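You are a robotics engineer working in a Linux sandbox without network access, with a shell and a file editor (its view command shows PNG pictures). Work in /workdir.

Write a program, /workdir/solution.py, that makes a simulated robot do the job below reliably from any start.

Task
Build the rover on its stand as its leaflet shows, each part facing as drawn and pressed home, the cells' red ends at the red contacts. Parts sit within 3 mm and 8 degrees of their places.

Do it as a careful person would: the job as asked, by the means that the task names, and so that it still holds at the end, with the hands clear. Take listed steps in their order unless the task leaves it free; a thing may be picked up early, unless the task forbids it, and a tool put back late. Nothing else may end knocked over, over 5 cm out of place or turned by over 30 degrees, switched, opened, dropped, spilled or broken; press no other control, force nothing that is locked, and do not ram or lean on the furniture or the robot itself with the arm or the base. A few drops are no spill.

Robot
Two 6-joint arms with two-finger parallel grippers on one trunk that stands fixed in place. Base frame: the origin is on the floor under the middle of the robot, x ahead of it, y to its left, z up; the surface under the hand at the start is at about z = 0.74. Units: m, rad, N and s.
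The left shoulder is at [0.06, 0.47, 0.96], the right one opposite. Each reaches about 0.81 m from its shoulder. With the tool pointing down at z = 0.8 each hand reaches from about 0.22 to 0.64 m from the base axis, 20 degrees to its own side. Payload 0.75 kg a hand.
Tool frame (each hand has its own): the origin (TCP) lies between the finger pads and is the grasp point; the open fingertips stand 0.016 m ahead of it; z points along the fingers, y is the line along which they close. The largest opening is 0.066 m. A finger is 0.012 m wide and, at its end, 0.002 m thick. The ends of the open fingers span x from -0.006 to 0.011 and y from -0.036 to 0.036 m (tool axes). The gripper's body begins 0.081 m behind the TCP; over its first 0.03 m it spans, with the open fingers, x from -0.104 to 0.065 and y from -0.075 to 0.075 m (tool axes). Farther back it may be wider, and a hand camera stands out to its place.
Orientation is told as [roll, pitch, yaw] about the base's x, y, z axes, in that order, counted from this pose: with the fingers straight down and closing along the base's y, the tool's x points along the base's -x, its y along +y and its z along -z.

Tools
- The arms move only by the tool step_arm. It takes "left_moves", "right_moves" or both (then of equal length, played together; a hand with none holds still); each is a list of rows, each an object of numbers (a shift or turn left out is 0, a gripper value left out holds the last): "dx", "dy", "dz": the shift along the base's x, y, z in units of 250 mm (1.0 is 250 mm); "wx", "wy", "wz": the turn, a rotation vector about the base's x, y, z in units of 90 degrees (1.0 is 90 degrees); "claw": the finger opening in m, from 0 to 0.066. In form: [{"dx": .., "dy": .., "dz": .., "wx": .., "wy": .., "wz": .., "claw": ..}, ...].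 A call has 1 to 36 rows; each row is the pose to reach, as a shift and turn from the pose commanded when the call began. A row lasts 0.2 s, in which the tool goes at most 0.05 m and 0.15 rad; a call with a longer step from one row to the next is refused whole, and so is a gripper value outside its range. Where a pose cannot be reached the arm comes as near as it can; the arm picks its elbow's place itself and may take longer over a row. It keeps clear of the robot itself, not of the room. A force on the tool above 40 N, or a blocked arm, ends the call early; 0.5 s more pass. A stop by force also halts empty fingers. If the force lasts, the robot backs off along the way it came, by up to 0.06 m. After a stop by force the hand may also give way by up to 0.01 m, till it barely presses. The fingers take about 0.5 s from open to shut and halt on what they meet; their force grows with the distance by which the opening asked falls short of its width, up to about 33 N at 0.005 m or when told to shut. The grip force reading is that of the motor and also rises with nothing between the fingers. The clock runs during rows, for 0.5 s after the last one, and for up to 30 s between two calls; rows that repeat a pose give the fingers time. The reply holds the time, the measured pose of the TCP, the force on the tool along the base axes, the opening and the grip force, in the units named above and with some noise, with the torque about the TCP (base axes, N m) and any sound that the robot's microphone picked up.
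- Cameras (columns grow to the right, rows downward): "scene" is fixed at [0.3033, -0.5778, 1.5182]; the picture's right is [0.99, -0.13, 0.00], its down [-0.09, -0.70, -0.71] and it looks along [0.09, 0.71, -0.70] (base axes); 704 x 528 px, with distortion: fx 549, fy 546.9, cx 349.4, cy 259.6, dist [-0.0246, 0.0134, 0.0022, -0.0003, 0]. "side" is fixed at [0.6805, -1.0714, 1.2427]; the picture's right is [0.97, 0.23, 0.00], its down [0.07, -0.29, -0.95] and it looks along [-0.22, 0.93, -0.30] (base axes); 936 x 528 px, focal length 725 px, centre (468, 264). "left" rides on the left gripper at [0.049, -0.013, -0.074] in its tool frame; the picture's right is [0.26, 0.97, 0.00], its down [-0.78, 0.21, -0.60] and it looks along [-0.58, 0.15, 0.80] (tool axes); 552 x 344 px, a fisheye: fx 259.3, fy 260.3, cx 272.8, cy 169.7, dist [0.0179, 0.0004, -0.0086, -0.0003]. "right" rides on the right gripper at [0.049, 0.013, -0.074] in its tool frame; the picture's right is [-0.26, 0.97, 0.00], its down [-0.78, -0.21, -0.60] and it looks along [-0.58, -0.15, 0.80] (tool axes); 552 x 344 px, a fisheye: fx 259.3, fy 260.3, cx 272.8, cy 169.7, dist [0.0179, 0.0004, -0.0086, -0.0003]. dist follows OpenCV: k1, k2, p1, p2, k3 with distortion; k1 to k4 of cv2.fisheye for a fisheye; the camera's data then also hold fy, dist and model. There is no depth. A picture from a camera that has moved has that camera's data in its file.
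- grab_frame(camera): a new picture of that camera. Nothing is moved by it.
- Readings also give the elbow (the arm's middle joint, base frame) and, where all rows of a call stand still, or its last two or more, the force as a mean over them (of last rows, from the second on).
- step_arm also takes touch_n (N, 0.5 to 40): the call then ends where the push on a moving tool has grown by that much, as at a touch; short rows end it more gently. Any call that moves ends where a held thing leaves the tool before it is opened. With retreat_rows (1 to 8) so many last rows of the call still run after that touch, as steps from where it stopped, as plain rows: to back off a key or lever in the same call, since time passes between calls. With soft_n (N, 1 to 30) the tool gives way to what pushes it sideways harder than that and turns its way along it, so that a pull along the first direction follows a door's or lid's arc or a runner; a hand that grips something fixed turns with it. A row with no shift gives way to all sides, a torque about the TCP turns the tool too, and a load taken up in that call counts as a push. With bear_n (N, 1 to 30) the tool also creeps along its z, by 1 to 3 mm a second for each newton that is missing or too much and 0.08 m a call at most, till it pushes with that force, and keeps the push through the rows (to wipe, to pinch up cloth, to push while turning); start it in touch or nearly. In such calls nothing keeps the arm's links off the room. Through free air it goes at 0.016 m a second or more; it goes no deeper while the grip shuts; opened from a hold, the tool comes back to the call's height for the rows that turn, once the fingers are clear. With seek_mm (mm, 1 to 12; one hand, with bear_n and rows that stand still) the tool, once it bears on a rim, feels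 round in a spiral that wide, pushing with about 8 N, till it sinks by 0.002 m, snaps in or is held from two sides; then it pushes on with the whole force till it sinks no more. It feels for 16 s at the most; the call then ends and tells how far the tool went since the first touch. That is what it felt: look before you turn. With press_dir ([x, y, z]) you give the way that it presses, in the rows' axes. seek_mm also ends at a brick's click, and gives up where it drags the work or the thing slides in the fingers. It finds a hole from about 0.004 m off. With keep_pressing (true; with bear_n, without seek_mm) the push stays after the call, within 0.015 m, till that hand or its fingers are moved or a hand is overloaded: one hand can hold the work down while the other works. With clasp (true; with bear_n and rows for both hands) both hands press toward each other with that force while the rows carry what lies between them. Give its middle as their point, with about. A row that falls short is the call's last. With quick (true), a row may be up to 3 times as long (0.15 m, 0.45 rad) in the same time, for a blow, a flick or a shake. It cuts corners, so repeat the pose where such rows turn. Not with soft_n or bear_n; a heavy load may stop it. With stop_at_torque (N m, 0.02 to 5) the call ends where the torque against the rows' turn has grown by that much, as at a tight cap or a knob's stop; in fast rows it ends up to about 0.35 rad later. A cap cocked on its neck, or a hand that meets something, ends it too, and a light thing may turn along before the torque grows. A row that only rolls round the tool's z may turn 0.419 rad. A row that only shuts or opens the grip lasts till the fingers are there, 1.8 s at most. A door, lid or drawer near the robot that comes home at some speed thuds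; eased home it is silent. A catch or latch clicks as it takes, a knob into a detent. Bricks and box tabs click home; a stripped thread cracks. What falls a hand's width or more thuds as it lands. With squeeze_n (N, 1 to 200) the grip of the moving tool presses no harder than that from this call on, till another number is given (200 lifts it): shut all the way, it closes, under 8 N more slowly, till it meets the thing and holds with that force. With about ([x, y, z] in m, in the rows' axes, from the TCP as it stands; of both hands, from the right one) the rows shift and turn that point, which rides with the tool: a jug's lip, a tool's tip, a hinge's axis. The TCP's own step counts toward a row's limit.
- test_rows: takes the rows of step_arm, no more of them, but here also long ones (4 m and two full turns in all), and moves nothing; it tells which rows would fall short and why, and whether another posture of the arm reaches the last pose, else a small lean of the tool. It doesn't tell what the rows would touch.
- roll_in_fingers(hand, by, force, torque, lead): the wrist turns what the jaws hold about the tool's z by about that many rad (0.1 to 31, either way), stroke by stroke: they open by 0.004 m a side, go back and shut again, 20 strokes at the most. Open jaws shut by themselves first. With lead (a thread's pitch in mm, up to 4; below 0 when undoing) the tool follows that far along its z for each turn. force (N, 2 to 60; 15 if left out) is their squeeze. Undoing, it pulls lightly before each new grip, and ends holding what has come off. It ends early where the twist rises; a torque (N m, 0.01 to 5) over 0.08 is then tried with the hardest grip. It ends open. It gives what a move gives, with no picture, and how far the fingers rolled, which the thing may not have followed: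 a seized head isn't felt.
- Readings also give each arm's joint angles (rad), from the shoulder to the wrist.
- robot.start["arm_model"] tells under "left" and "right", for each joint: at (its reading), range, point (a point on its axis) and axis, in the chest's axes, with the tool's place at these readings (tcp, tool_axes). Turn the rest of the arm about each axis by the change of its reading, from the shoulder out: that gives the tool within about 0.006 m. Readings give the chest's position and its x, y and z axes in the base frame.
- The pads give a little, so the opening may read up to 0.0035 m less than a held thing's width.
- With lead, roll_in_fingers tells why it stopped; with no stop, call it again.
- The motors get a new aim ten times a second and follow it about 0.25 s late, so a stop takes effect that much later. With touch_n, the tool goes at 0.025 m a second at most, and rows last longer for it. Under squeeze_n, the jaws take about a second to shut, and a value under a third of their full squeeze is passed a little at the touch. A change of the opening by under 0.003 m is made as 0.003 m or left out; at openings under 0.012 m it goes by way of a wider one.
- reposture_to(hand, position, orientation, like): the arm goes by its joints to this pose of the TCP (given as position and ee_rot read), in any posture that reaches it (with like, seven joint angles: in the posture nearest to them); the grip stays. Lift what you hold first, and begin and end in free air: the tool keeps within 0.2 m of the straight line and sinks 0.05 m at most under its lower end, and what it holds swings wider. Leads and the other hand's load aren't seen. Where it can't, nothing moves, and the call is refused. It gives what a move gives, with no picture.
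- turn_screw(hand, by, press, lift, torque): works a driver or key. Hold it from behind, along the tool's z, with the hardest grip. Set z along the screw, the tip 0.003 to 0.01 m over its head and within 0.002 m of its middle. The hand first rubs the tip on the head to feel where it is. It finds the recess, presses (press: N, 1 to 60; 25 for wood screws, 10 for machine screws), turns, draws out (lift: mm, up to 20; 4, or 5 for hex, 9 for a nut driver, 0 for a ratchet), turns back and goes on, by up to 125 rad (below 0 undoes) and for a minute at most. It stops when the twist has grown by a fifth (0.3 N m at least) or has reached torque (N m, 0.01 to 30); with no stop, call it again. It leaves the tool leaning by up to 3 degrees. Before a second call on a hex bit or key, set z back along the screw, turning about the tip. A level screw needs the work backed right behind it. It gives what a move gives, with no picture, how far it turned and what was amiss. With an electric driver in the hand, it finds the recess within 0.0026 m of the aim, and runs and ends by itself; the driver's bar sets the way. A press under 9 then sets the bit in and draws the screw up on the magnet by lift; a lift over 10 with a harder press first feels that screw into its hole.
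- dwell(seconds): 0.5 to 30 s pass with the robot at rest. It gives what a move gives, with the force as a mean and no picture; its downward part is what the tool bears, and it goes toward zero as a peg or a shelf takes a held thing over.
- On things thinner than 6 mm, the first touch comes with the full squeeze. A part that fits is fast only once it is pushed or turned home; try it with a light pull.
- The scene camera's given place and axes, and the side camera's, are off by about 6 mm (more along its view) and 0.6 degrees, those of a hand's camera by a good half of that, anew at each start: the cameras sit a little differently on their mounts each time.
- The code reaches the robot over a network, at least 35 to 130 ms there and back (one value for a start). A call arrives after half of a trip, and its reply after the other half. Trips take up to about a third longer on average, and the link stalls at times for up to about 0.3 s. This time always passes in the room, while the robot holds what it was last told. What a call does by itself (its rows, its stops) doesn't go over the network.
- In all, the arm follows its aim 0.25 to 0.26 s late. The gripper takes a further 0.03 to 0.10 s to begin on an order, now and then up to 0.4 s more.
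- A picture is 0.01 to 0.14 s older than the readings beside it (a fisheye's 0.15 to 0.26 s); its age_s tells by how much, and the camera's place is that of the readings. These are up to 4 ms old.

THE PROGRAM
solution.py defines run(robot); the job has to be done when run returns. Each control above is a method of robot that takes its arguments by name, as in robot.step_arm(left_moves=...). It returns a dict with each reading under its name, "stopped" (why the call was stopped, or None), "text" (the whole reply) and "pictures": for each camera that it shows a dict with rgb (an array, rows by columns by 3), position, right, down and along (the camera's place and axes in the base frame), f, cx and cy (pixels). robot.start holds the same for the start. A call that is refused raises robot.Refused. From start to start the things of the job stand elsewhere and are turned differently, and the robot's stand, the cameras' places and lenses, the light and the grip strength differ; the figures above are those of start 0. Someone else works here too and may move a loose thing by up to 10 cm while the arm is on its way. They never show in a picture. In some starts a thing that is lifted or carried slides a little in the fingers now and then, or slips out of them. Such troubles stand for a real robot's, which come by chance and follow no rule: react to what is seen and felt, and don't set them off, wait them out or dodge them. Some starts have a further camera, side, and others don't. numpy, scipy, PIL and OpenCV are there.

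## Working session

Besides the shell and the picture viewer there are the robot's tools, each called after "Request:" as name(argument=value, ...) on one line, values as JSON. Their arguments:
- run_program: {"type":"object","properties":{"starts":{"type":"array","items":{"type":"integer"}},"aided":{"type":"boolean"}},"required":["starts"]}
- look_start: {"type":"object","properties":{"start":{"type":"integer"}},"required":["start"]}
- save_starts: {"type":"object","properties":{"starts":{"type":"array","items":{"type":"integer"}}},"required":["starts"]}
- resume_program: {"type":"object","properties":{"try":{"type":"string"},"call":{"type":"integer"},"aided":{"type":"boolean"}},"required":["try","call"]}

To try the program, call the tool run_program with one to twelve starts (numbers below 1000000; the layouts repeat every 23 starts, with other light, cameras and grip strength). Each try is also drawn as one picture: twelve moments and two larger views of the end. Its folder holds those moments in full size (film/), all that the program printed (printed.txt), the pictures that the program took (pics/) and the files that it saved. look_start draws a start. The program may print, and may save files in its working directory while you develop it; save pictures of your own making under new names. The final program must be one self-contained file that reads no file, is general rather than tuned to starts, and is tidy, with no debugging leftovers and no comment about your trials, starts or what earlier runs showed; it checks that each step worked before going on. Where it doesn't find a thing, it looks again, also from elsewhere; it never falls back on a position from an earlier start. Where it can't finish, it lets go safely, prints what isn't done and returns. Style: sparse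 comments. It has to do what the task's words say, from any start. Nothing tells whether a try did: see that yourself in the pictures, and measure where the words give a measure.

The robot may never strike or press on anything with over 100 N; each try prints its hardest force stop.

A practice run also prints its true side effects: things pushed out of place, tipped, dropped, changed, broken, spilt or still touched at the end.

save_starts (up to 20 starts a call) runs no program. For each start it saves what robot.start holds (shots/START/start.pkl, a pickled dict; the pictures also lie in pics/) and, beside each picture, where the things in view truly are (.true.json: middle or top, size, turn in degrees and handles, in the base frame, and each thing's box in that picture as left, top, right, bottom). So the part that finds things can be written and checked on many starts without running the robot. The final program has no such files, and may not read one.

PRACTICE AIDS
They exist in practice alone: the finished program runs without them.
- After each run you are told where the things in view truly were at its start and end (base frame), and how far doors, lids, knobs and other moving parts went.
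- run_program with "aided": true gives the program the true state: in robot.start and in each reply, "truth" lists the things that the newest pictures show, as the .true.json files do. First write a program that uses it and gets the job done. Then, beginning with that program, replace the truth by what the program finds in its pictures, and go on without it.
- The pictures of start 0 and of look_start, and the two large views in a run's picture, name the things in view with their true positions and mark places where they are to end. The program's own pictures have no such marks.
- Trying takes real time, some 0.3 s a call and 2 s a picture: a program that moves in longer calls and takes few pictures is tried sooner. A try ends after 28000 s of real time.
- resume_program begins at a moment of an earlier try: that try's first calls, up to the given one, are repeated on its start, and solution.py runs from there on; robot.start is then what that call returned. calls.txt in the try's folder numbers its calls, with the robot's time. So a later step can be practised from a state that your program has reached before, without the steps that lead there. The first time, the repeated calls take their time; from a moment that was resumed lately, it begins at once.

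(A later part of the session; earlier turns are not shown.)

View /workdir/tmp/a.png

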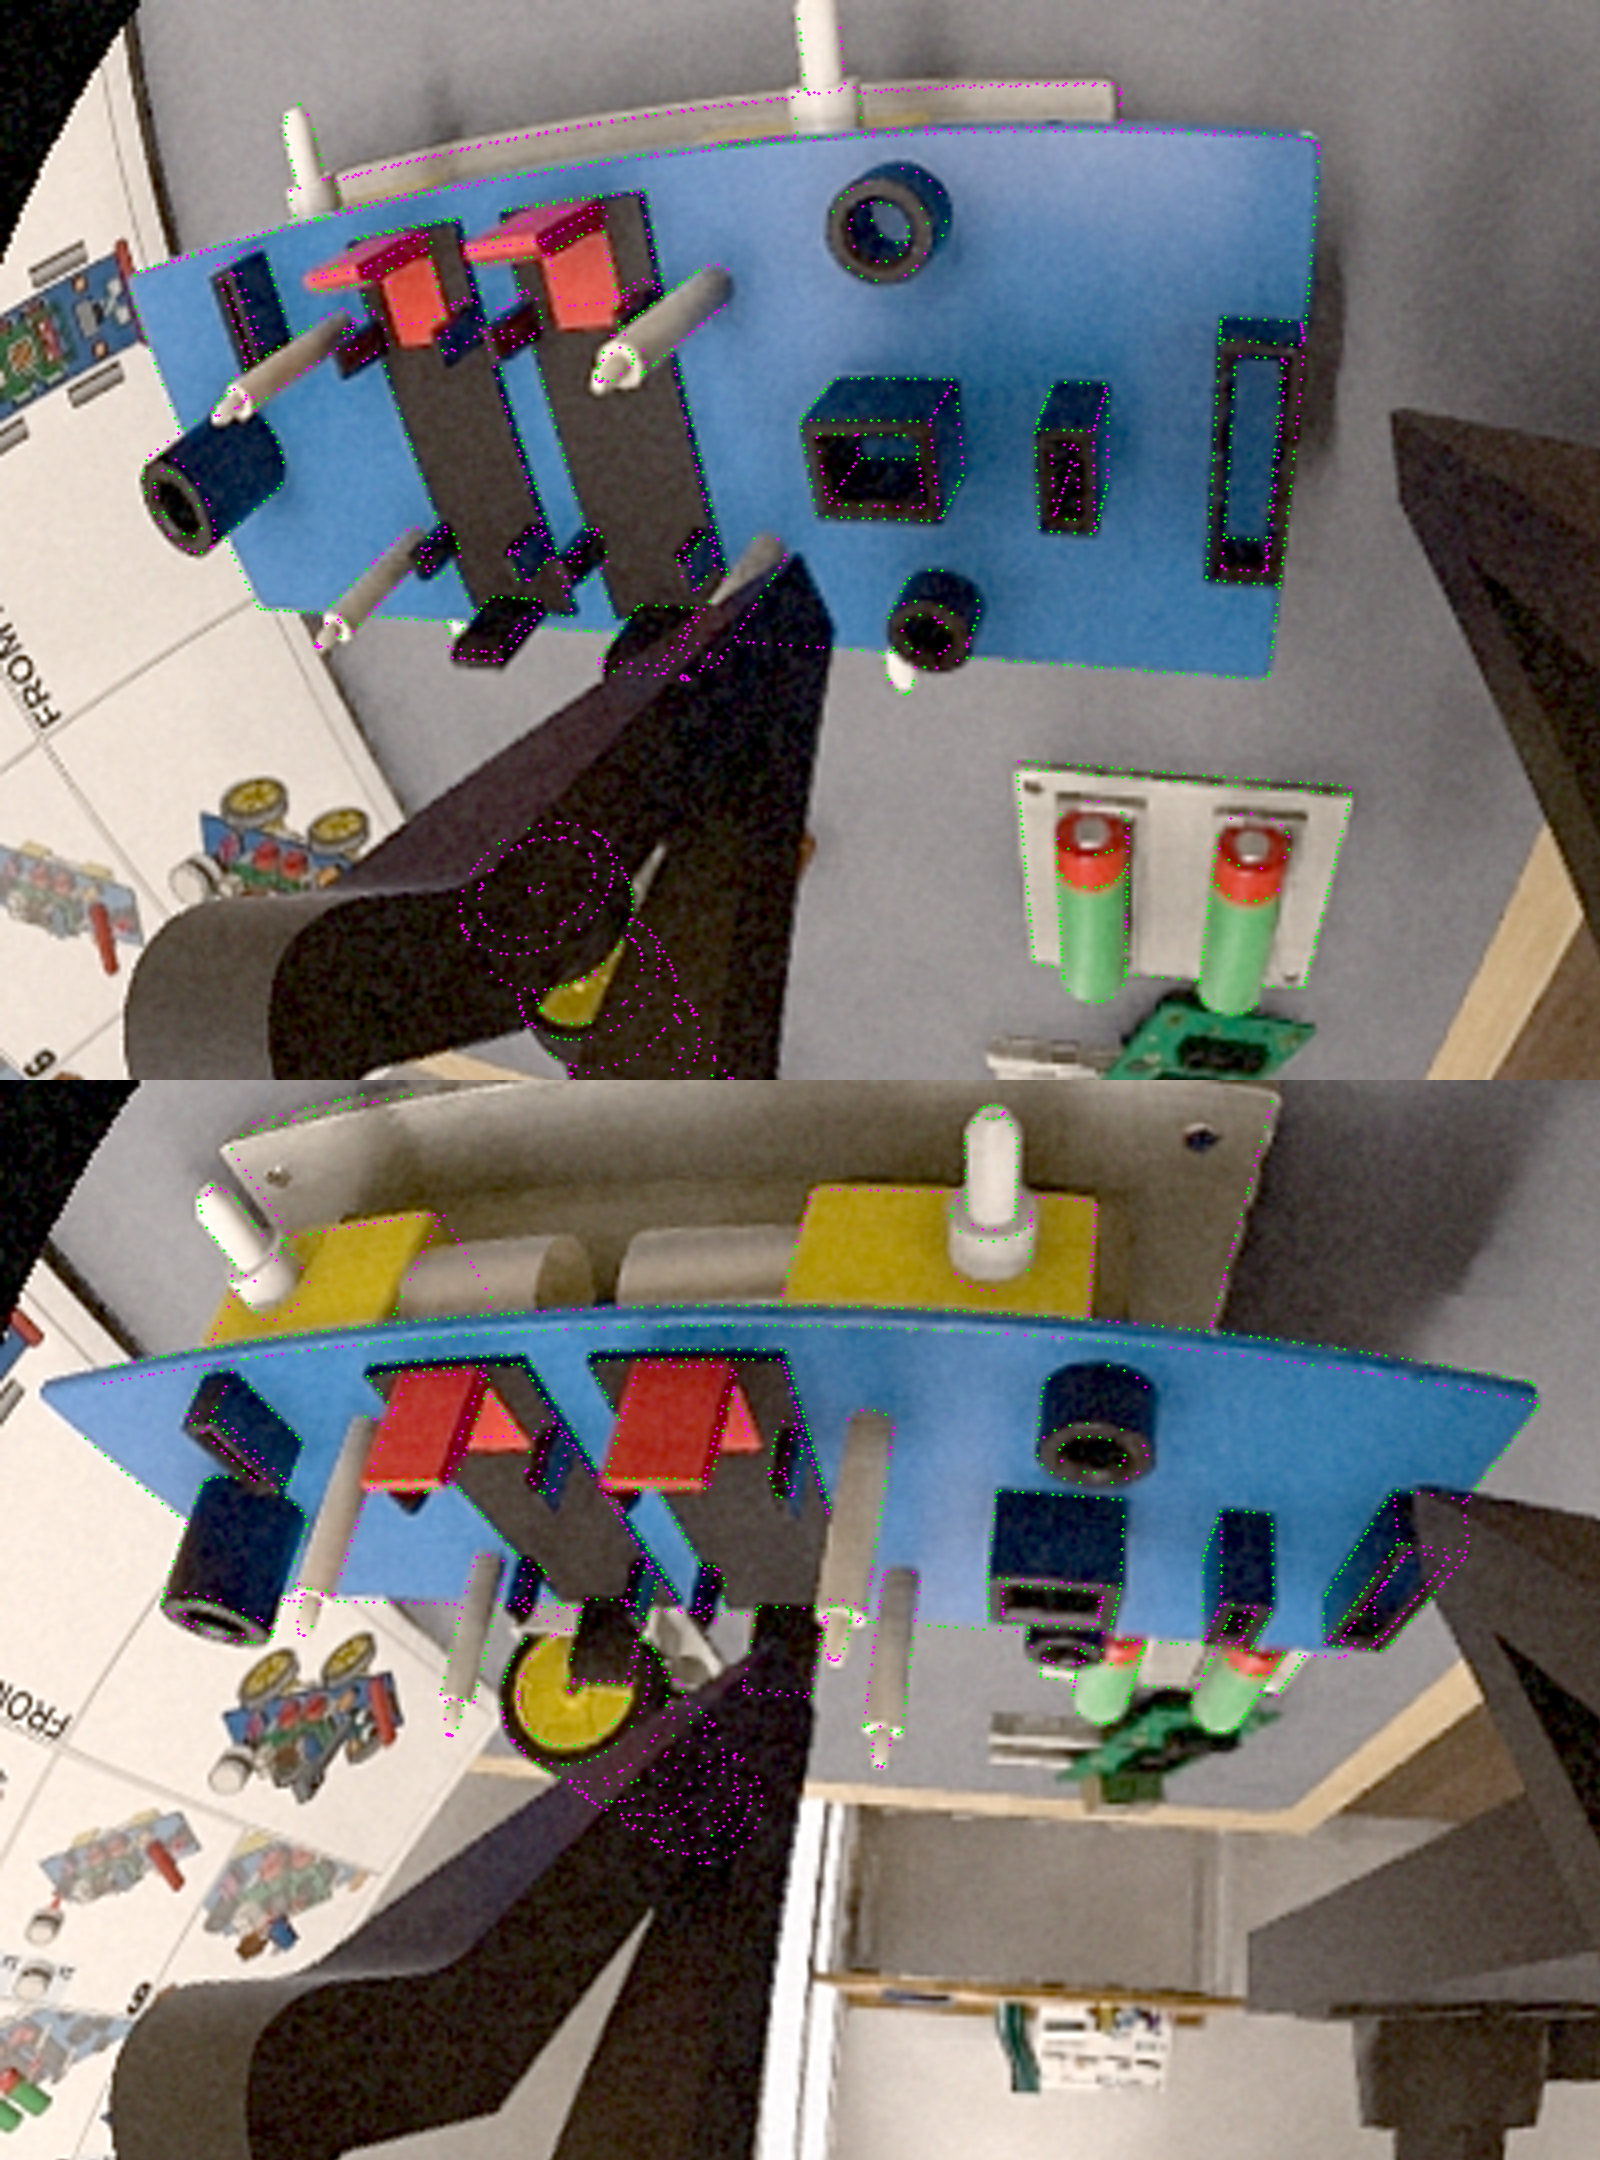

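```bash
cd /workdir && ls -la . src tmp runs && cat src/a_geom.py
```

```text
.:
total 68
drwxr-xr-x  8 agent agent 4096 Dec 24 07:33 .
drwxr-xr-x 22 root  root  4096 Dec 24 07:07 ..
-rw-r--r--  1 agent agent 1836 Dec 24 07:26 body.py
-rw-r--r--  1 agent agent 4643 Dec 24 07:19 dev.py
-rw-r--r--  1 agent agent 1825 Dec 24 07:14 lib.py
-rw-r--r--  1 agent agent 2838 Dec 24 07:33 models_dev.py
drwxr-xr-x  2 agent agent 4096 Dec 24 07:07 pics
drwxr-xr-x 10 agent agent 4096 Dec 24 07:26 runs
drwxr-xr-x 28 agent agent 4096 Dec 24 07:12 shots
-rw-r--r--  1 agent agent 6479 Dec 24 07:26 solution.py
drwxr-xr-x  2 agent agent 4096 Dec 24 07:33 src
drwxr-xr-x  3 agent agent 4096 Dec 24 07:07 start0
drwxr-xr-x  2 agent agent 4096 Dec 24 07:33 tmp
-rw-r--r--  1 agent agent 1115 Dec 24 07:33 vdev.py

runs:
total 40
drwxr-xr-x 10 agent agent 4096 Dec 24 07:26 .
drwxr-xr-x  8 agent agent 4096 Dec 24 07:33 ..
drwxr-xr-x  3 agent agent 4096 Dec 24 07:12 003_start1
drwxr-xr-x  4 agent agent 4096 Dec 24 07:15 004_start0
drwxr-xr-x  4 agent agent 4096 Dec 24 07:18 005_start0
drwxr-xr-x  4 agent agent 4096 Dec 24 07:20 006_start4
drwxr-xr-x  4 agent agent 4096 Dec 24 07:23 007_start4
drwxr-xr-x  4 agent agent 4096 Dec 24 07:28 008_start19
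drwxr-xr-x  4 agent agent 4096 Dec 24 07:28 008_start6
drwxr-xr-x  4 agent agent 4096 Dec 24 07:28 008_start8

src:
total 28
drwxr-xr-x 2 agent agent 4096 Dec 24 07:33 .
drwxr-xr-x 8 agent agent 4096 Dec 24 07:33 ..
-rw-r--r-- 1 agent agent 8026 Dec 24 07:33 a_geom.py
-rw-r--r-- 1 agent agent 9012 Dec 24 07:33 c_vis.py

tmp:
total 11496
drwxr-xr-x 2 agent agent    4096 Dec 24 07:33 .
drwxr-xr-x 8 agent agent    4096 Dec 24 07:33 ..
-rw-r--r-- 1 agent agent 4359201 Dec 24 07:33 a.png
-rw-r--r-- 1 agent agent 3906793 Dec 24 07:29 b.png
-rw-r--r-- 1 agent agent    4275 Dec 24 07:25 ba.py
-rw-r--r-- 1 agent agent     531 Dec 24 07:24 big.py
-rw-r--r-- 1 agent agent 3423816 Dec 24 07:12 c.png
-rw-r--r-- 1 agent agent    1361 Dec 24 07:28 crops.py
-rw-r--r-- 1 agent agent    1523 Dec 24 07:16 k.py
-rw-r--r-- 1 agent agent     622 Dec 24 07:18 sheet.py
-rw-r--r-- 1 agent agent     545 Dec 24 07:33 t1.py
-rw-r--r-- 1 agent agent     901 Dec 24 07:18 top.py
-rw-r--r-- 1 agent agent     954 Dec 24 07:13 tr.py
-rw-r--r-- 1 agent agent   29194 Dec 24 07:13 tr.txt
import itertools

import cv2
import numpy as np
from scipy.optimize import least_squares
from scipy.spatial import ConvexHull, cKDTree
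from scipy.spatial.transform import Rotation

# Lengths are in millimetres; a pose is a 4 x 4 matrix.
EX, EY, EZ = np.eye(3)
DEG = np.pi / 180


# ---------------------------------------------------------------- poses

def unit(v):
    v = np.asarray(v, float)
    return v / np.maximum(np.linalg.norm(v, axis=-1, keepdims=True), 1e-12)


def rot(vector):
    return cv2.Rodrigues(np.asarray(vector, float))[0]


def rotvec(R):
    return Rotation.from_matrix(R[:3, :3]).as_rotvec()


def pose(p=(0, 0, 0), R=None):
    T = np.eye(4)
    T[:3, 3] = p
    if R is not None:
        T[:3, :3] = R
    return T


def inv(T):
    return pose(-T[:3, :3].T @ T[:3, 3], T[:3, :3].T)


def apply(T, points):
    return np.asarray(points, float) @ T[:3, :3].T + T[:3, 3]


def shifted(T, by):
    return pose(T[:3, 3] + by, T[:3, :3])


def nudged(T, step):
    """T shifted by step[:3] and turned about its own origin by step[3:]."""
    return pose(T[:3, 3] + step[:3], rot(step[3:]) @ T[:3, :3])


def between(A, B):
    """The step that nudges A to B."""
    return np.r_[B[:3, 3] - A[:3, 3], rotvec(B[:3, :3] @ A[:3, :3].T)]


def apart(A, B):
    step = between(A, B)
    return np.linalg.norm(step[:3]), np.linalg.norm(step[3:])


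def swing(a, b):
    """The smallest rotation that takes direction a to b."""
    a, b = unit(a), unit(b)
    axis = np.cross(a, b)
    if np.linalg.norm(axis) < 1e-9:
        axis = np.cross(a, EX if abs(a[0]) < 0.9 else EY)
    return rot(unit(axis) * np.arccos(np.clip(a @ b, -1, 1)))


# ---------------------------------------------------------------- solids

def rectangle(hx, hy, corner=0.0):
    if not corner:
        return np.array([(hx, hy), (-hx, hy), (-hx, -hy), (hx, -hy)], float)
    a = np.linspace(0, np.pi / 2, 5)
    arc = np.c_[hx - corner + corner * np.cos(a), hy - corner + corner * np.sin(a)]
    return np.vstack([arc * s for s in ((1, 1), (-1, 1), (-1, -1), (1, -1))])


def circle(r):
    n = 12 if r < 3.2 else 20 if r < 12 else 32
    a = np.arange(n) * 2 * np.pi / n
    return np.c_[np.cos(a), np.sin(a)] * r * (1 + (np.pi / n) ** 2 / 3)


def loft(rings, at, axis):
    points = np.vstack([np.c_[ring + at, np.full(len(ring), h)] for ring, h in rings])
    return points[:, {"z": [0, 1, 2], "y": [0, 2, 1], "x": [2, 0, 1]}[axis]]


def box(colour, at, half, span, wall=0.0, corner=0.0, axis="z"):
    """An upright block, or with a wall a socket; at and half are across the axis."""
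    outer = loft([(rectangle(*half, corner), h) for h in span], at, axis)
    hole = loft([(rectangle(half[0] - wall, half[1] - wall), h) for h in span], at, axis) if wall else None
    return colour, outer, hole


def rod(colour, at, profile, bore=0.0, axis="z"):
    """A turned piece; profile lists (radius, height)."""
    outer = loft([(circle(r), h) for r, h in profile], at, axis)
    hole = loft([(circle(bore), h) for _, h in (profile[0], profile[-1])], at, axis) if bore else None
    return colour, outer, hole


def hull(points):
    """Planes of the convex hull, and its edges as (vertex, vertex, plane, plane)."""
    h = ConvexHull(points)
    planes, face = np.unique(np.round(h.equations, 4) + 0.0, axis=0, return_inverse=True)
    face = face.ravel()
    edges = [(*np.delete(h.simplices[i], k), face[i], face[j])
             for i in range(len(face)) for k, j in enumerate(h.neighbors[i])
             if i < j and planes[face[i], :3] @ planes[face[j], :3] < 0.9999]
    return planes, np.array(edges)


class Shape:
    """Convex solids, some with a hole through them, and points along their edges."""

    def __init__(self, solids, spacing=1.0):
        self.solids, self.colours, rows, vertices = [], [], [], []
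        for colour, outer, hole in solids:
            planes, bore = None, None
            for points in (outer, hole):
                if points is None:
                    continue
                found, edges = hull(points)
                base = sum(map(len, vertices))
                vertices.append(points)
                for i, j, a, b in edges:
                    n = max(1, int(np.linalg.norm(points[i] - points[j]) / spacing))
                    rows += [(base + i, base + j, (k + 0.5) / n, *found[a, :3], *found[b, :3], len(self.solids))
                             for k in range(n)]
                if points is outer:
                    planes = found
                else:
                    bore = found[np.abs(found[:, :3] @ unit(hole[len(hole) // 2] - hole[0])) < 0.5]
            self.solids.append((planes, bore, outer))
            self.colours.append(COLOUR_NAMES.index(colour))
        self.colours = np.array(self.colours)
        self.centres = np.array([(v.min(0) + v.max(0)) / 2 for _, _, v in self.solids])
        self.radii = np.array([np.linalg.norm(v - c, axis=1).max() for (_, _, v), c in zip(self.solids, self.centres)])
        self.vertices = np.vstack(vertices)
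        rows = np.array(rows)
        self.ends, self.share = rows[:, :2].astype(int), rows[:, 2:3]
        a, b = self.vertices[self.ends[:, 0]], self.vertices[self.ends[:, 1]]
        self.points, self.tangents = a + (b - a) * self.share, unit(b - a)
        self.normals = rows[:, 3:9].reshape(-1, 2, 3)
        self.owner = rows[:, 9].astype(int)
        self.sharp = (self.normals[:, 0] * self.normals[:, 1]).sum(1) < 0.7
        self.spacing = spacing
        self.lot = (np.arange(len(rows)) * 0.618034) % 1
        self.middle = (self.vertices.min(0) + self.vertices.max(0)) / 2
        self.radius = np.linalg.norm(self.vertices - self.middle, axis=1).max()

    def cast(self, origin, rays):
        """Depth, solid and normal of the first hit of each ray."""
        depth, which, normal = np.full(len(rays), np.inf), np.full(len(rays), -1), np.zeros((len(rays), 3))
        to = self.centres - origin
        along = to @ rays.T
        near = along > np.sqrt(np.maximum((to * to).sum(1) - self.radii ** 2, 0))[:, None] - 1e-6
        near[(to * to).sum(1) < self.radii ** 2] = True
        for k in np.flatnonzero(near.any(1)):
            index = np.flatnonzero(near[k])
            planes, bore, _ = self.solids[k]
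            t0, n0, t1, _ = self.chord(planes, origin, rays[index])
            if bore is not None:
                h0, _, h1, n1 = self.chord(bore, origin, rays[index])
                within = (h0 < t0) & (t0 < h1)
                t0 = np.where(within, h1, t0)
                n0[within] = -n1[within]
            hit = (t0 < t1) & (t0 > 0) & (t0 < depth[index])
            index = index[hit]
            depth[index], which[index], normal[index] = t0[hit], k, n0[hit]
        return depth, which, normal

    @staticmethod
    def chord(planes, origin, rays):
        slope = rays @ planes[:, :3].T
        slope[np.abs(slope) < 1e-9] = 1e-9
        t = -(planes[:, :3] @ origin + planes[:, 3]) / slope
        entry, leave = np.where(slope < 0, t, -np.inf), np.where(slope > 0, t, np.inf)
        i, j, row = entry.argmax(1), leave.argmin(1), np.arange(len(rays))
        return entry[row, i], planes[i, :3], leave[row, j], planes[j, :3]


def cast(bodies, origin, rays):
    """Depth, colour, normal and body of the first hit among (shape, pose) pairs."""
    n = len(rays)
    depth, colour, normal, body = np.full(n, np.inf), np.full(n, -1), np.zeros((n, 3)), np.full(n, -1)
    for k, (shape, T) in enumerate(bodies):
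        R = T[:3, :3]
        to = apply(T, shape.middle) - origin
        reach = to @ to - shape.radius ** 2
        index = np.flatnonzero(rays @ to > np.sqrt(reach)) if reach > 0 else np.arange(n)
        if not len(index):
            continue
        d, which, nrm = shape.cast((origin - T[:3, 3]) @ R, rays[index] @ R)
        hit = d < depth[index]
        index = index[hit]
        depth[index], colour[index], normal[index], body[index] = d[hit], shape.colours[which[hit]], nrm[hit] @ R.T, k
    return depth, colour, normal, body
```

```bash
cd /workdir && cat src/c_vis.py && cat models_dev.py && cat vdev.py
```

```text
# ---------------------------------------------------------------- pictures

class Picture:
    """A camera picture; T is the camera's pose in whatever frame the caller works in."""

    def __init__(self, data):
        self.rgb = data["rgb"]
        self.focal = np.array([data["f"], data.get("fy", data["f"])])
        self.centre = np.array([data["cx"], data["cy"]])
        self.dist = np.array(data.get("dist", np.zeros(5)), float)
        self.fisheye = data.get("model") == "fisheye"
        u, _, v = np.linalg.svd(np.array([data["right"], data["down"], data["along"]]).T)
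        self.T = pose(np.array(data["position"]) * 1000, u @ v)
        self.size = np.array(self.rgb.shape[1::-1])
        self.smooth = cv2.GaussianBlur(self.rgb.astype(np.float32), (0, 0), 0.6)

    def project(self, points):
        x, y, z = ((np.atleast_2d(points) - self.T[:3, 3]) @ self.T[:3, :3]).T
        d = self.dist
        if self.fisheye:
            r = np.maximum(np.hypot(x, y), 1e-9)
            a = np.minimum(np.arctan2(r, z), 1.6)
            s = a * (1 + a * a * (d[0] + a * a * (d[1] + a * a * (d[2] + a * a * d[3])))) / r
            s = np.where(a < 1.3, s, 3 / r)
            return np.c_[x * s, y * s] * self.focal + self.centre
        x, y = np.clip(np.array([x, y]) / np.maximum(z, 1e-3), -1.5, 1.5)
        r2 = x * x + y * y
        s = 1 + r2 * (d[0] + r2 * (d[1] + r2 * d[4]))
        return np.c_[x * s + 2 * d[2] * x * y + d[3] * (r2 + 2 * x * x),
                     y * s + 2 * d[3] * x * y + d[2] * (r2 + 2 * y * y)] * self.focal + self.centre

    def rays(self, pixels):
        x, y = ((np.atleast_2d(pixels) - self.centre) / self.focal).T
        d = self.dist
        if self.fisheye:
            r = np.maximum(np.hypot(x, y), 1e-9)
            a = r
            for _ in range(5):
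                a = r / (1 + a * a * (d[0] + a * a * (d[1] + a * a * (d[2] + a * a * d[3]))))
            return np.c_[x * np.sin(a) / r, y * np.sin(a) / r, np.cos(a)] @ self.T[:3, :3].T
        u, v = x, y
        for _ in range(5):
            r2 = u * u + v * v
            s = 1 + r2 * (d[0] + r2 * (d[1] + r2 * d[4]))
            u, v = ((x - 2 * d[2] * u * v - d[3] * (r2 + 2 * u * u)) / s,
                    (y - 2 * d[3] * u * v - d[2] * (r2 + 2 * v * v)) / s)
        return unit(np.c_[u, v, np.ones_like(u)]) @ self.T[:3, :3].T

    def inside(self, pixels, margin=3):
        ok = ((pixels >= margin) & (pixels <= self.size - 1 - margin)).all(-1)
        if self.fisheye:
            ok &= np.linalg.norm(pixels - self.centre, axis=-1) < 0.485 * self.size[0] - margin
        return ok

    def on_plane(self, pixels, z):
        rays = self.rays(pixels)
        return self.T[:3, 3] + rays * ((z - self.T[2, 3]) / np.minimum(rays[:, 2], -1e-3))[:, None]


def sample(image, pixels):
    flat = pixels.reshape(-1, 2).astype(np.float32)
    padded = np.resize(flat, (len(flat) // 512 + 1, 512, 2))
    values = cv2.remap(image, padded, None, cv2.INTER_LINEAR, borderMode=cv2.BORDER_REPLICATE)
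    return values.reshape(-1, *image.shape[2:])[:len(flat)].reshape(*pixels.shape[:-1], *image.shape[2:])


class Outline:
    """The edge points of a body that a picture should show, with their matches in it."""

    def __init__(self, picture, shape, T, others=(), gap=3.0):
        self.picture = picture
        eye = picture.T[:3, 3]
        local = shape.points - apply(inv(T), eye)
        facing = (shape.normals * local[:, None]).sum(2) < 0
        reach = np.linalg.norm(local, axis=1)
        index = np.flatnonzero((shape.sharp | (facing[:, 0] != facing[:, 1]))
                               & (shape.lot * gap < shape.spacing * picture.focal[0] / reach))
        X = apply(T, shape.points[index])
        pixels = picture.project(X)
        along = picture.project(X + 0.1 * shape.tangents[index] @ T[:3, :3].T) - pixels
        keep = picture.inside(pixels) & (np.linalg.norm(along, axis=1) * reach[index] > 0.03 * picture.focal[0])
        index, pixels, across = index[keep], pixels[keep], unit(along[keep])[:, ::-1] * (1, -1)
        probes = pixels + np.array([-0.12, 0.12, -1.8, 1.8])[:, None, None] * across
        hits = cast([(shape, T), *others], eye, picture.rays(probes.reshape(-1, 2)))
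        depth, colour, normal, body = (h.reshape(4, len(index), *h.shape[1:]) for h in hits)
        depth = np.minimum(depth, 1e5)
        step = np.abs(depth[0] - depth[1]) > 1.5 + reach[index] * 0.005
        keep = ((np.abs(depth[:2].min(0) - reach[index]) < 0.5 + reach[index] * 0.006)
                & ((colour[0] != colour[1]) | step | ((normal[0] * normal[1]).sum(1) < 0.75))
                & ~(colour == COLOUR_NAMES.index("blind")).any(0))
        clean = [(colour[k] == colour[k + 2]) & (((normal[k] * normal[k + 2]).sum(1) > 0.5) | (body[k] < 0)) for k in (0, 1)]
        self.index, self.pixels, self.across = index[keep], pixels[keep], across[keep]
        self.points = shape.points[self.index]
        self.sides = colour[:2, keep].T
        self.upward = normal[:2, keep, 2].T
        self.clean = (clean[0] & clean[1])[keep]

    def match(self, width):
        """Looks across each edge point for the likeliest colour steps."""
        pace = 0.5 if width <= 4 else 1.0
        offsets = np.arange(-width - 3, width + 3.01, pace)
        grid = self.pixels[:, None] + offsets[None, :, None] * self.across[:, None]
        along = (self.across[:, ::-1] * (1, -1))[:, None]
        profile = sum(sample(self.picture.smooth, grid + k * along) for k in (-1.2, 0, 1.2)) / 3
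        k = int(1 / pace)
        slope = np.zeros_like(profile)
        slope[:, k:-k] = profile[:, 2 * k:] - profile[:, :-2 * k]
        size = np.linalg.norm(slope, axis=2)
        before, after = np.roll(size, 1, 1), np.roll(size, -1, 1)
        peak = (size > before) & (size >= after) & (np.abs(offsets) <= width)
        fine = offsets + pace * 0.5 * (before - after) / np.minimum(before + after - 2 * size, -1e-6)
        score = peak * self.plausible(grid, profile, slope, size, 2 * k)
        best = np.argsort(-score, 1)[:, :5]
        self.offsets, self.scores = np.take_along_axis(fine, best, 1), np.take_along_axis(score, best, 1)
        self.offsets[self.scores <= 0] = 0
        self.scores *= np.where(self.clean, 1, 0.3)[:, None]
        return self

    def plausible(self, grid, profile, slope, size, k):
        want = unit(COLOUR_RGB[self.sides[:, 1]] - COLOUR_RGB[self.sides[:, 0]])
        cosine = (slope * want[:, None]).sum(2) / (size + 1e-6)
        same = (self.sides[:, 0] == self.sides[:, 1]) | (self.sides < 0).any(1)
        agree = np.where(same[:, None], 0.4, np.clip((cosine - 0.2) / 0.6, 0, 1))
        return agree * size ** 2 / (size ** 2 + 15 ** 2)

    def linear(self, T):
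        """Where the points lie across their edges at pose T, and how that changes with a nudge."""
        X = apply(T, self.points)
        pixels = self.picture.project(X)
        gradient = np.stack([((self.picture.project(X + 0.01 * e) - pixels) * self.across).sum(1) * 100
                             for e in (EX, EY, EZ)], 1)
        return ((pixels - self.pixels) * self.across).sum(1), np.c_[gradient, np.cross(X - T[:3, 3], gradient)]

    def assign(self, now, sigma):
        """Weight and residual of each point, its matches weighed by how near they lie."""
        gaps = self.offsets - now[:, None]
        w = self.scores * np.exp(-0.5 * (gaps / sigma) ** 2)
        total = w.sum(1)
        return total / (total + 0.15), (w * gaps).sum(1) / (total + 1e-9)


def belief(shift, turn, R=np.eye(3)):
    """Information matrix for standard errors in mm and degrees along the axes R."""
    blocks = [R @ np.diag(1 / np.broadcast_to(s, 3) ** 2.0) @ R.T for s in (np.array(shift), np.array(turn) * DEG)]
    return np.block([[blocks[0], np.zeros((3, 3))], [np.zeros((3, 3)), blocks[1]]])


def fit_edges(shape, T, views, prior, widths=(8, 4, 2), anchor=None, gap=3.0):
    """Fits a body's pose to (picture, other bodies) views; gives the pose, its information and the outlines."""
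    anchor = T if anchor is None else anchor
    for width in widths:
        outlines = [Outline(p, shape, T, others, gap).match(width) for p, others in views]
        outlines = [o for o in outlines if len(o.index)]
        lines = [o.linear(T) for o in outlines]
        step, held, info = np.zeros(6), between(T, anchor), np.zeros((6, 6))
        for sigma in np.geomspace(width * 0.6, max(width * 0.15, 0.45), 8):
            info, pull = np.zeros((6, 6)), prior @ (held - step)
            for outline, (now, J) in zip(outlines, lines):
                w, r = outline.assign(now + J @ step, sigma)
                w = w / (1.0 + sigma ** 2)
                info, pull = info + (J.T * w) @ J, pull + J.T @ (w * r)
            step = step + np.linalg.solve(info + prior, pull)
        T = nudged(T, step)
        for outline, (now, J) in zip(outlines, lines):
            outline.weights, outline.residuals = outline.assign(now + J @ step, 0.7)
    return T, info, outlines


COLOURS = dict(blue=(25,95,175), black=(28,28,30), white=(205,200,185), red=(200,40,35), yellow=(185,160,20), green=(20,130,70),
  lime=(70,170,80), orange=(230,135,20), copper=(150,80,25), pink=(230,80,135), teal=(25,170,160), silver=(190,188,180), grey=(112,114,122),
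  mat=(118,120,130), wood=(215,180,125), blind=(20,20,20))
COLOUR_NAMES = list(COLOURS)
COLOUR_RGB = np.array(list(COLOURS.values())+[(118,120,130)], float)
PS=dict(L=110,W=41,Z=57,TH=3,pf=-30.4,pr=45.1,py=22,pR=3,ps=83,pin=1.3,pz=89,lx=-58,ly=30.5,lR=6.3,lr=3.8,lz=65.3,mx=-55,mw=8.8,ml=7.3,mz=70.4,mt=2,
 rx=-81,rw=3.6,rl=7.3,rz=71.6,rt=2,bx=-104.3,bw=5.1,bl=17.5,bz=65.2,bt=2,sx=87,sR=11,sr=7.3,sz=78,af=-44.4,ar=59,az=43.3,aR=4.5,ac=46,aS=2.7,at=57,ay=61,
 h1=-9.6,h2=24.1,hw=12.3,hl=36.6,hz=58.5,fx=63.9,fy=-29,fw=3.3,fl=10.2,fz=63.9,ft=2,tw=6,ty=34.2,tt=1,tz=74,pw=5,pl=6,pyy=-27,cx=10.5,cw=1,cy=21,cl=3,cz=66,
 y0=-56.3,y1=-20.2,yy=37.7,yz=31,y2=35,y3=71,s0=-80.5,s1=97.3,sy=40,st=3,
 k0=-138.3,k1=-54.9,k2=119.2,k3=204.6,kt=3,cellx=-115,celly=160,wx=93,wy=171)
def span(c,x0,x1,y0,y1,z0,z1,**k): return box(c,((x0+x1)/2,(y0+y1)/2),(abs(x1-x0)/2,abs(y1-y0)/2),(z0,z1),**k)
def station(P):
    g=type('P',(),P); Z=g.Z
    S=[box('blue',(0,0),(g.L,g.W),(Z-g.TH,Z),corner=1.0)]
    for x in (g.pf,g.pr):
        for y in (-g.py,g.py): S+=[rod('white',(x,y),[(g.pR,Z),(g.pR,g.ps)]),rod('white',(x,y),[(g.pin,g.ps),(g.pin,g.pz-2),(.5,g.pz)])]
    for y in (-g.ly,g.ly): S.append(rod('black',(g.lx,y),[(g.lR,Z),(g.lR,g.lz)],g.lr))
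    S+=[box('black',(g.mx,0),(g.mw,g.ml),(Z,g.mz),g.mt),box('black',(g.rx,0),(g.rw,g.rl),(Z,g.rz),g.rt),box('black',(g.bx,0),(g.bw,g.bl),(Z,g.bz),g.bt),
        box('black',(g.fx,g.fy),(g.fw,g.fl),(Z,g.fz),g.ft),rod('black',(g.sx,0),[(g.sR,Z),(g.sR,g.sz)],g.sr)]
    for x in (g.h1,g.h2):
        S+=[box('black',(x,0),(g.hw,g.hl),(Z,g.hz)),box('black',(x,g.ty),(g.tw,g.tt),(g.hz,g.tz)),box('red',(x,-g.ty),(g.tw,g.tt),(g.hz,g.tz)),box('red',(x,g.pyy),(g.pw,g.pl),(g.hz,g.hz+.3))]
        S+=[box('black',(x+a*g.cx,b*g.cy),(g.cw,g.cl),(g.hz,g.cz)) for a in(-1,1) for b in(-1,1)]
    for s in (-1,1):
        S+=[span('yellow',g.y0,g.y1,s*g.yy,s*18,g.yz,Z-g.TH),span('yellow',g.y2,g.y3,s*g.yy,s*18,g.yz,Z-g.TH)]
        for x in (g.af,g.ar): S+=[rod('white',(x,g.az),[(g.aR,s*g.yy),(g.aR,s*g.ac)],axis='y'),rod('white',(x,g.az),[(g.aS,s*g.ac),(g.aS,s*g.at),(1.2,s*g.ay)],axis='y')]
    S+=[span('white',g.s0,g.s1,-g.sy,g.sy,0,g.st),span('white',g.k0,g.k1,g.k2,g.k3,0,g.kt)]
    for x in (g.cellx,g.cellx+40):
        S+=[rod('red',(x,13),[(9,g.celly-32.5),(9,g.celly-20)],axis='y'),rod('lime',(x,13),[(9,g.celly-20),(9,g.celly+32.5)],axis='y')]
    for k in range(4):
        y=g.wy+46*k; S+=[rod('black',(g.wx,31),[(26,y-9),(27,y-7),(27,y+7),(26,y+9)],20,axis='y'),rod('yellow',(g.wx,31),[(20,y-8),(20,y+8)],2.5,axis='y')]
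    return S
import pickle,json,time,sys
exec(open('/workdir/src/a_geom.py').read()); exec(open('/workdir/models_dev.py').read()); exec(open('/workdir/src/c_vis.py').read())
np.set_printoptions(precision=2,suppress=True,linewidth=160)
def load(run): return pickle.load(open(f'/workdir/runs/{run}/log.pkl','rb'))
def overlay(p,outlines,sc=3,box=None,g=.6):
    im=cv2.resize((255*(p.rgb/255.)**g).astype(np.uint8),None,fx=sc,fy=sc,interpolation=cv2.INTER_CUBIC)
    for o in outlines:
        w=getattr(o,'weights',np.ones(len(o.pixels)))
        for (u,v),a in zip(o.pixels,w): cv2.circle(im,(int(((u+.5)*sc-.5)*16),int(((v+.5)*sc-.5)*16)),14,(0,255,0) if a>.4 else (255,0,255),-1,cv2.LINE_AA,4)
    if box is not None: im=im[int(box[1]*sc):int(box[3]*sc),int(box[0]*sc):int(box[2]*sc)]
    return im
def sheet(ims,nc,out='/workdir/tmp/a.png'):
    H=max(i.shape[0] for i in ims); W=max(i.shape[1] for i in ims)
    ims=[np.pad(i,((0,H-i.shape[0]),(0,W-i.shape[1]),(0,0))) for i in ims]
    while len(ims)%nc: ims.append(ims[0]*0)
    cv2.imwrite(out,np.vstack([np.hstack(ims[i:i+nc]) for i in range(0,len(ims),nc)])[...,::-1])
```

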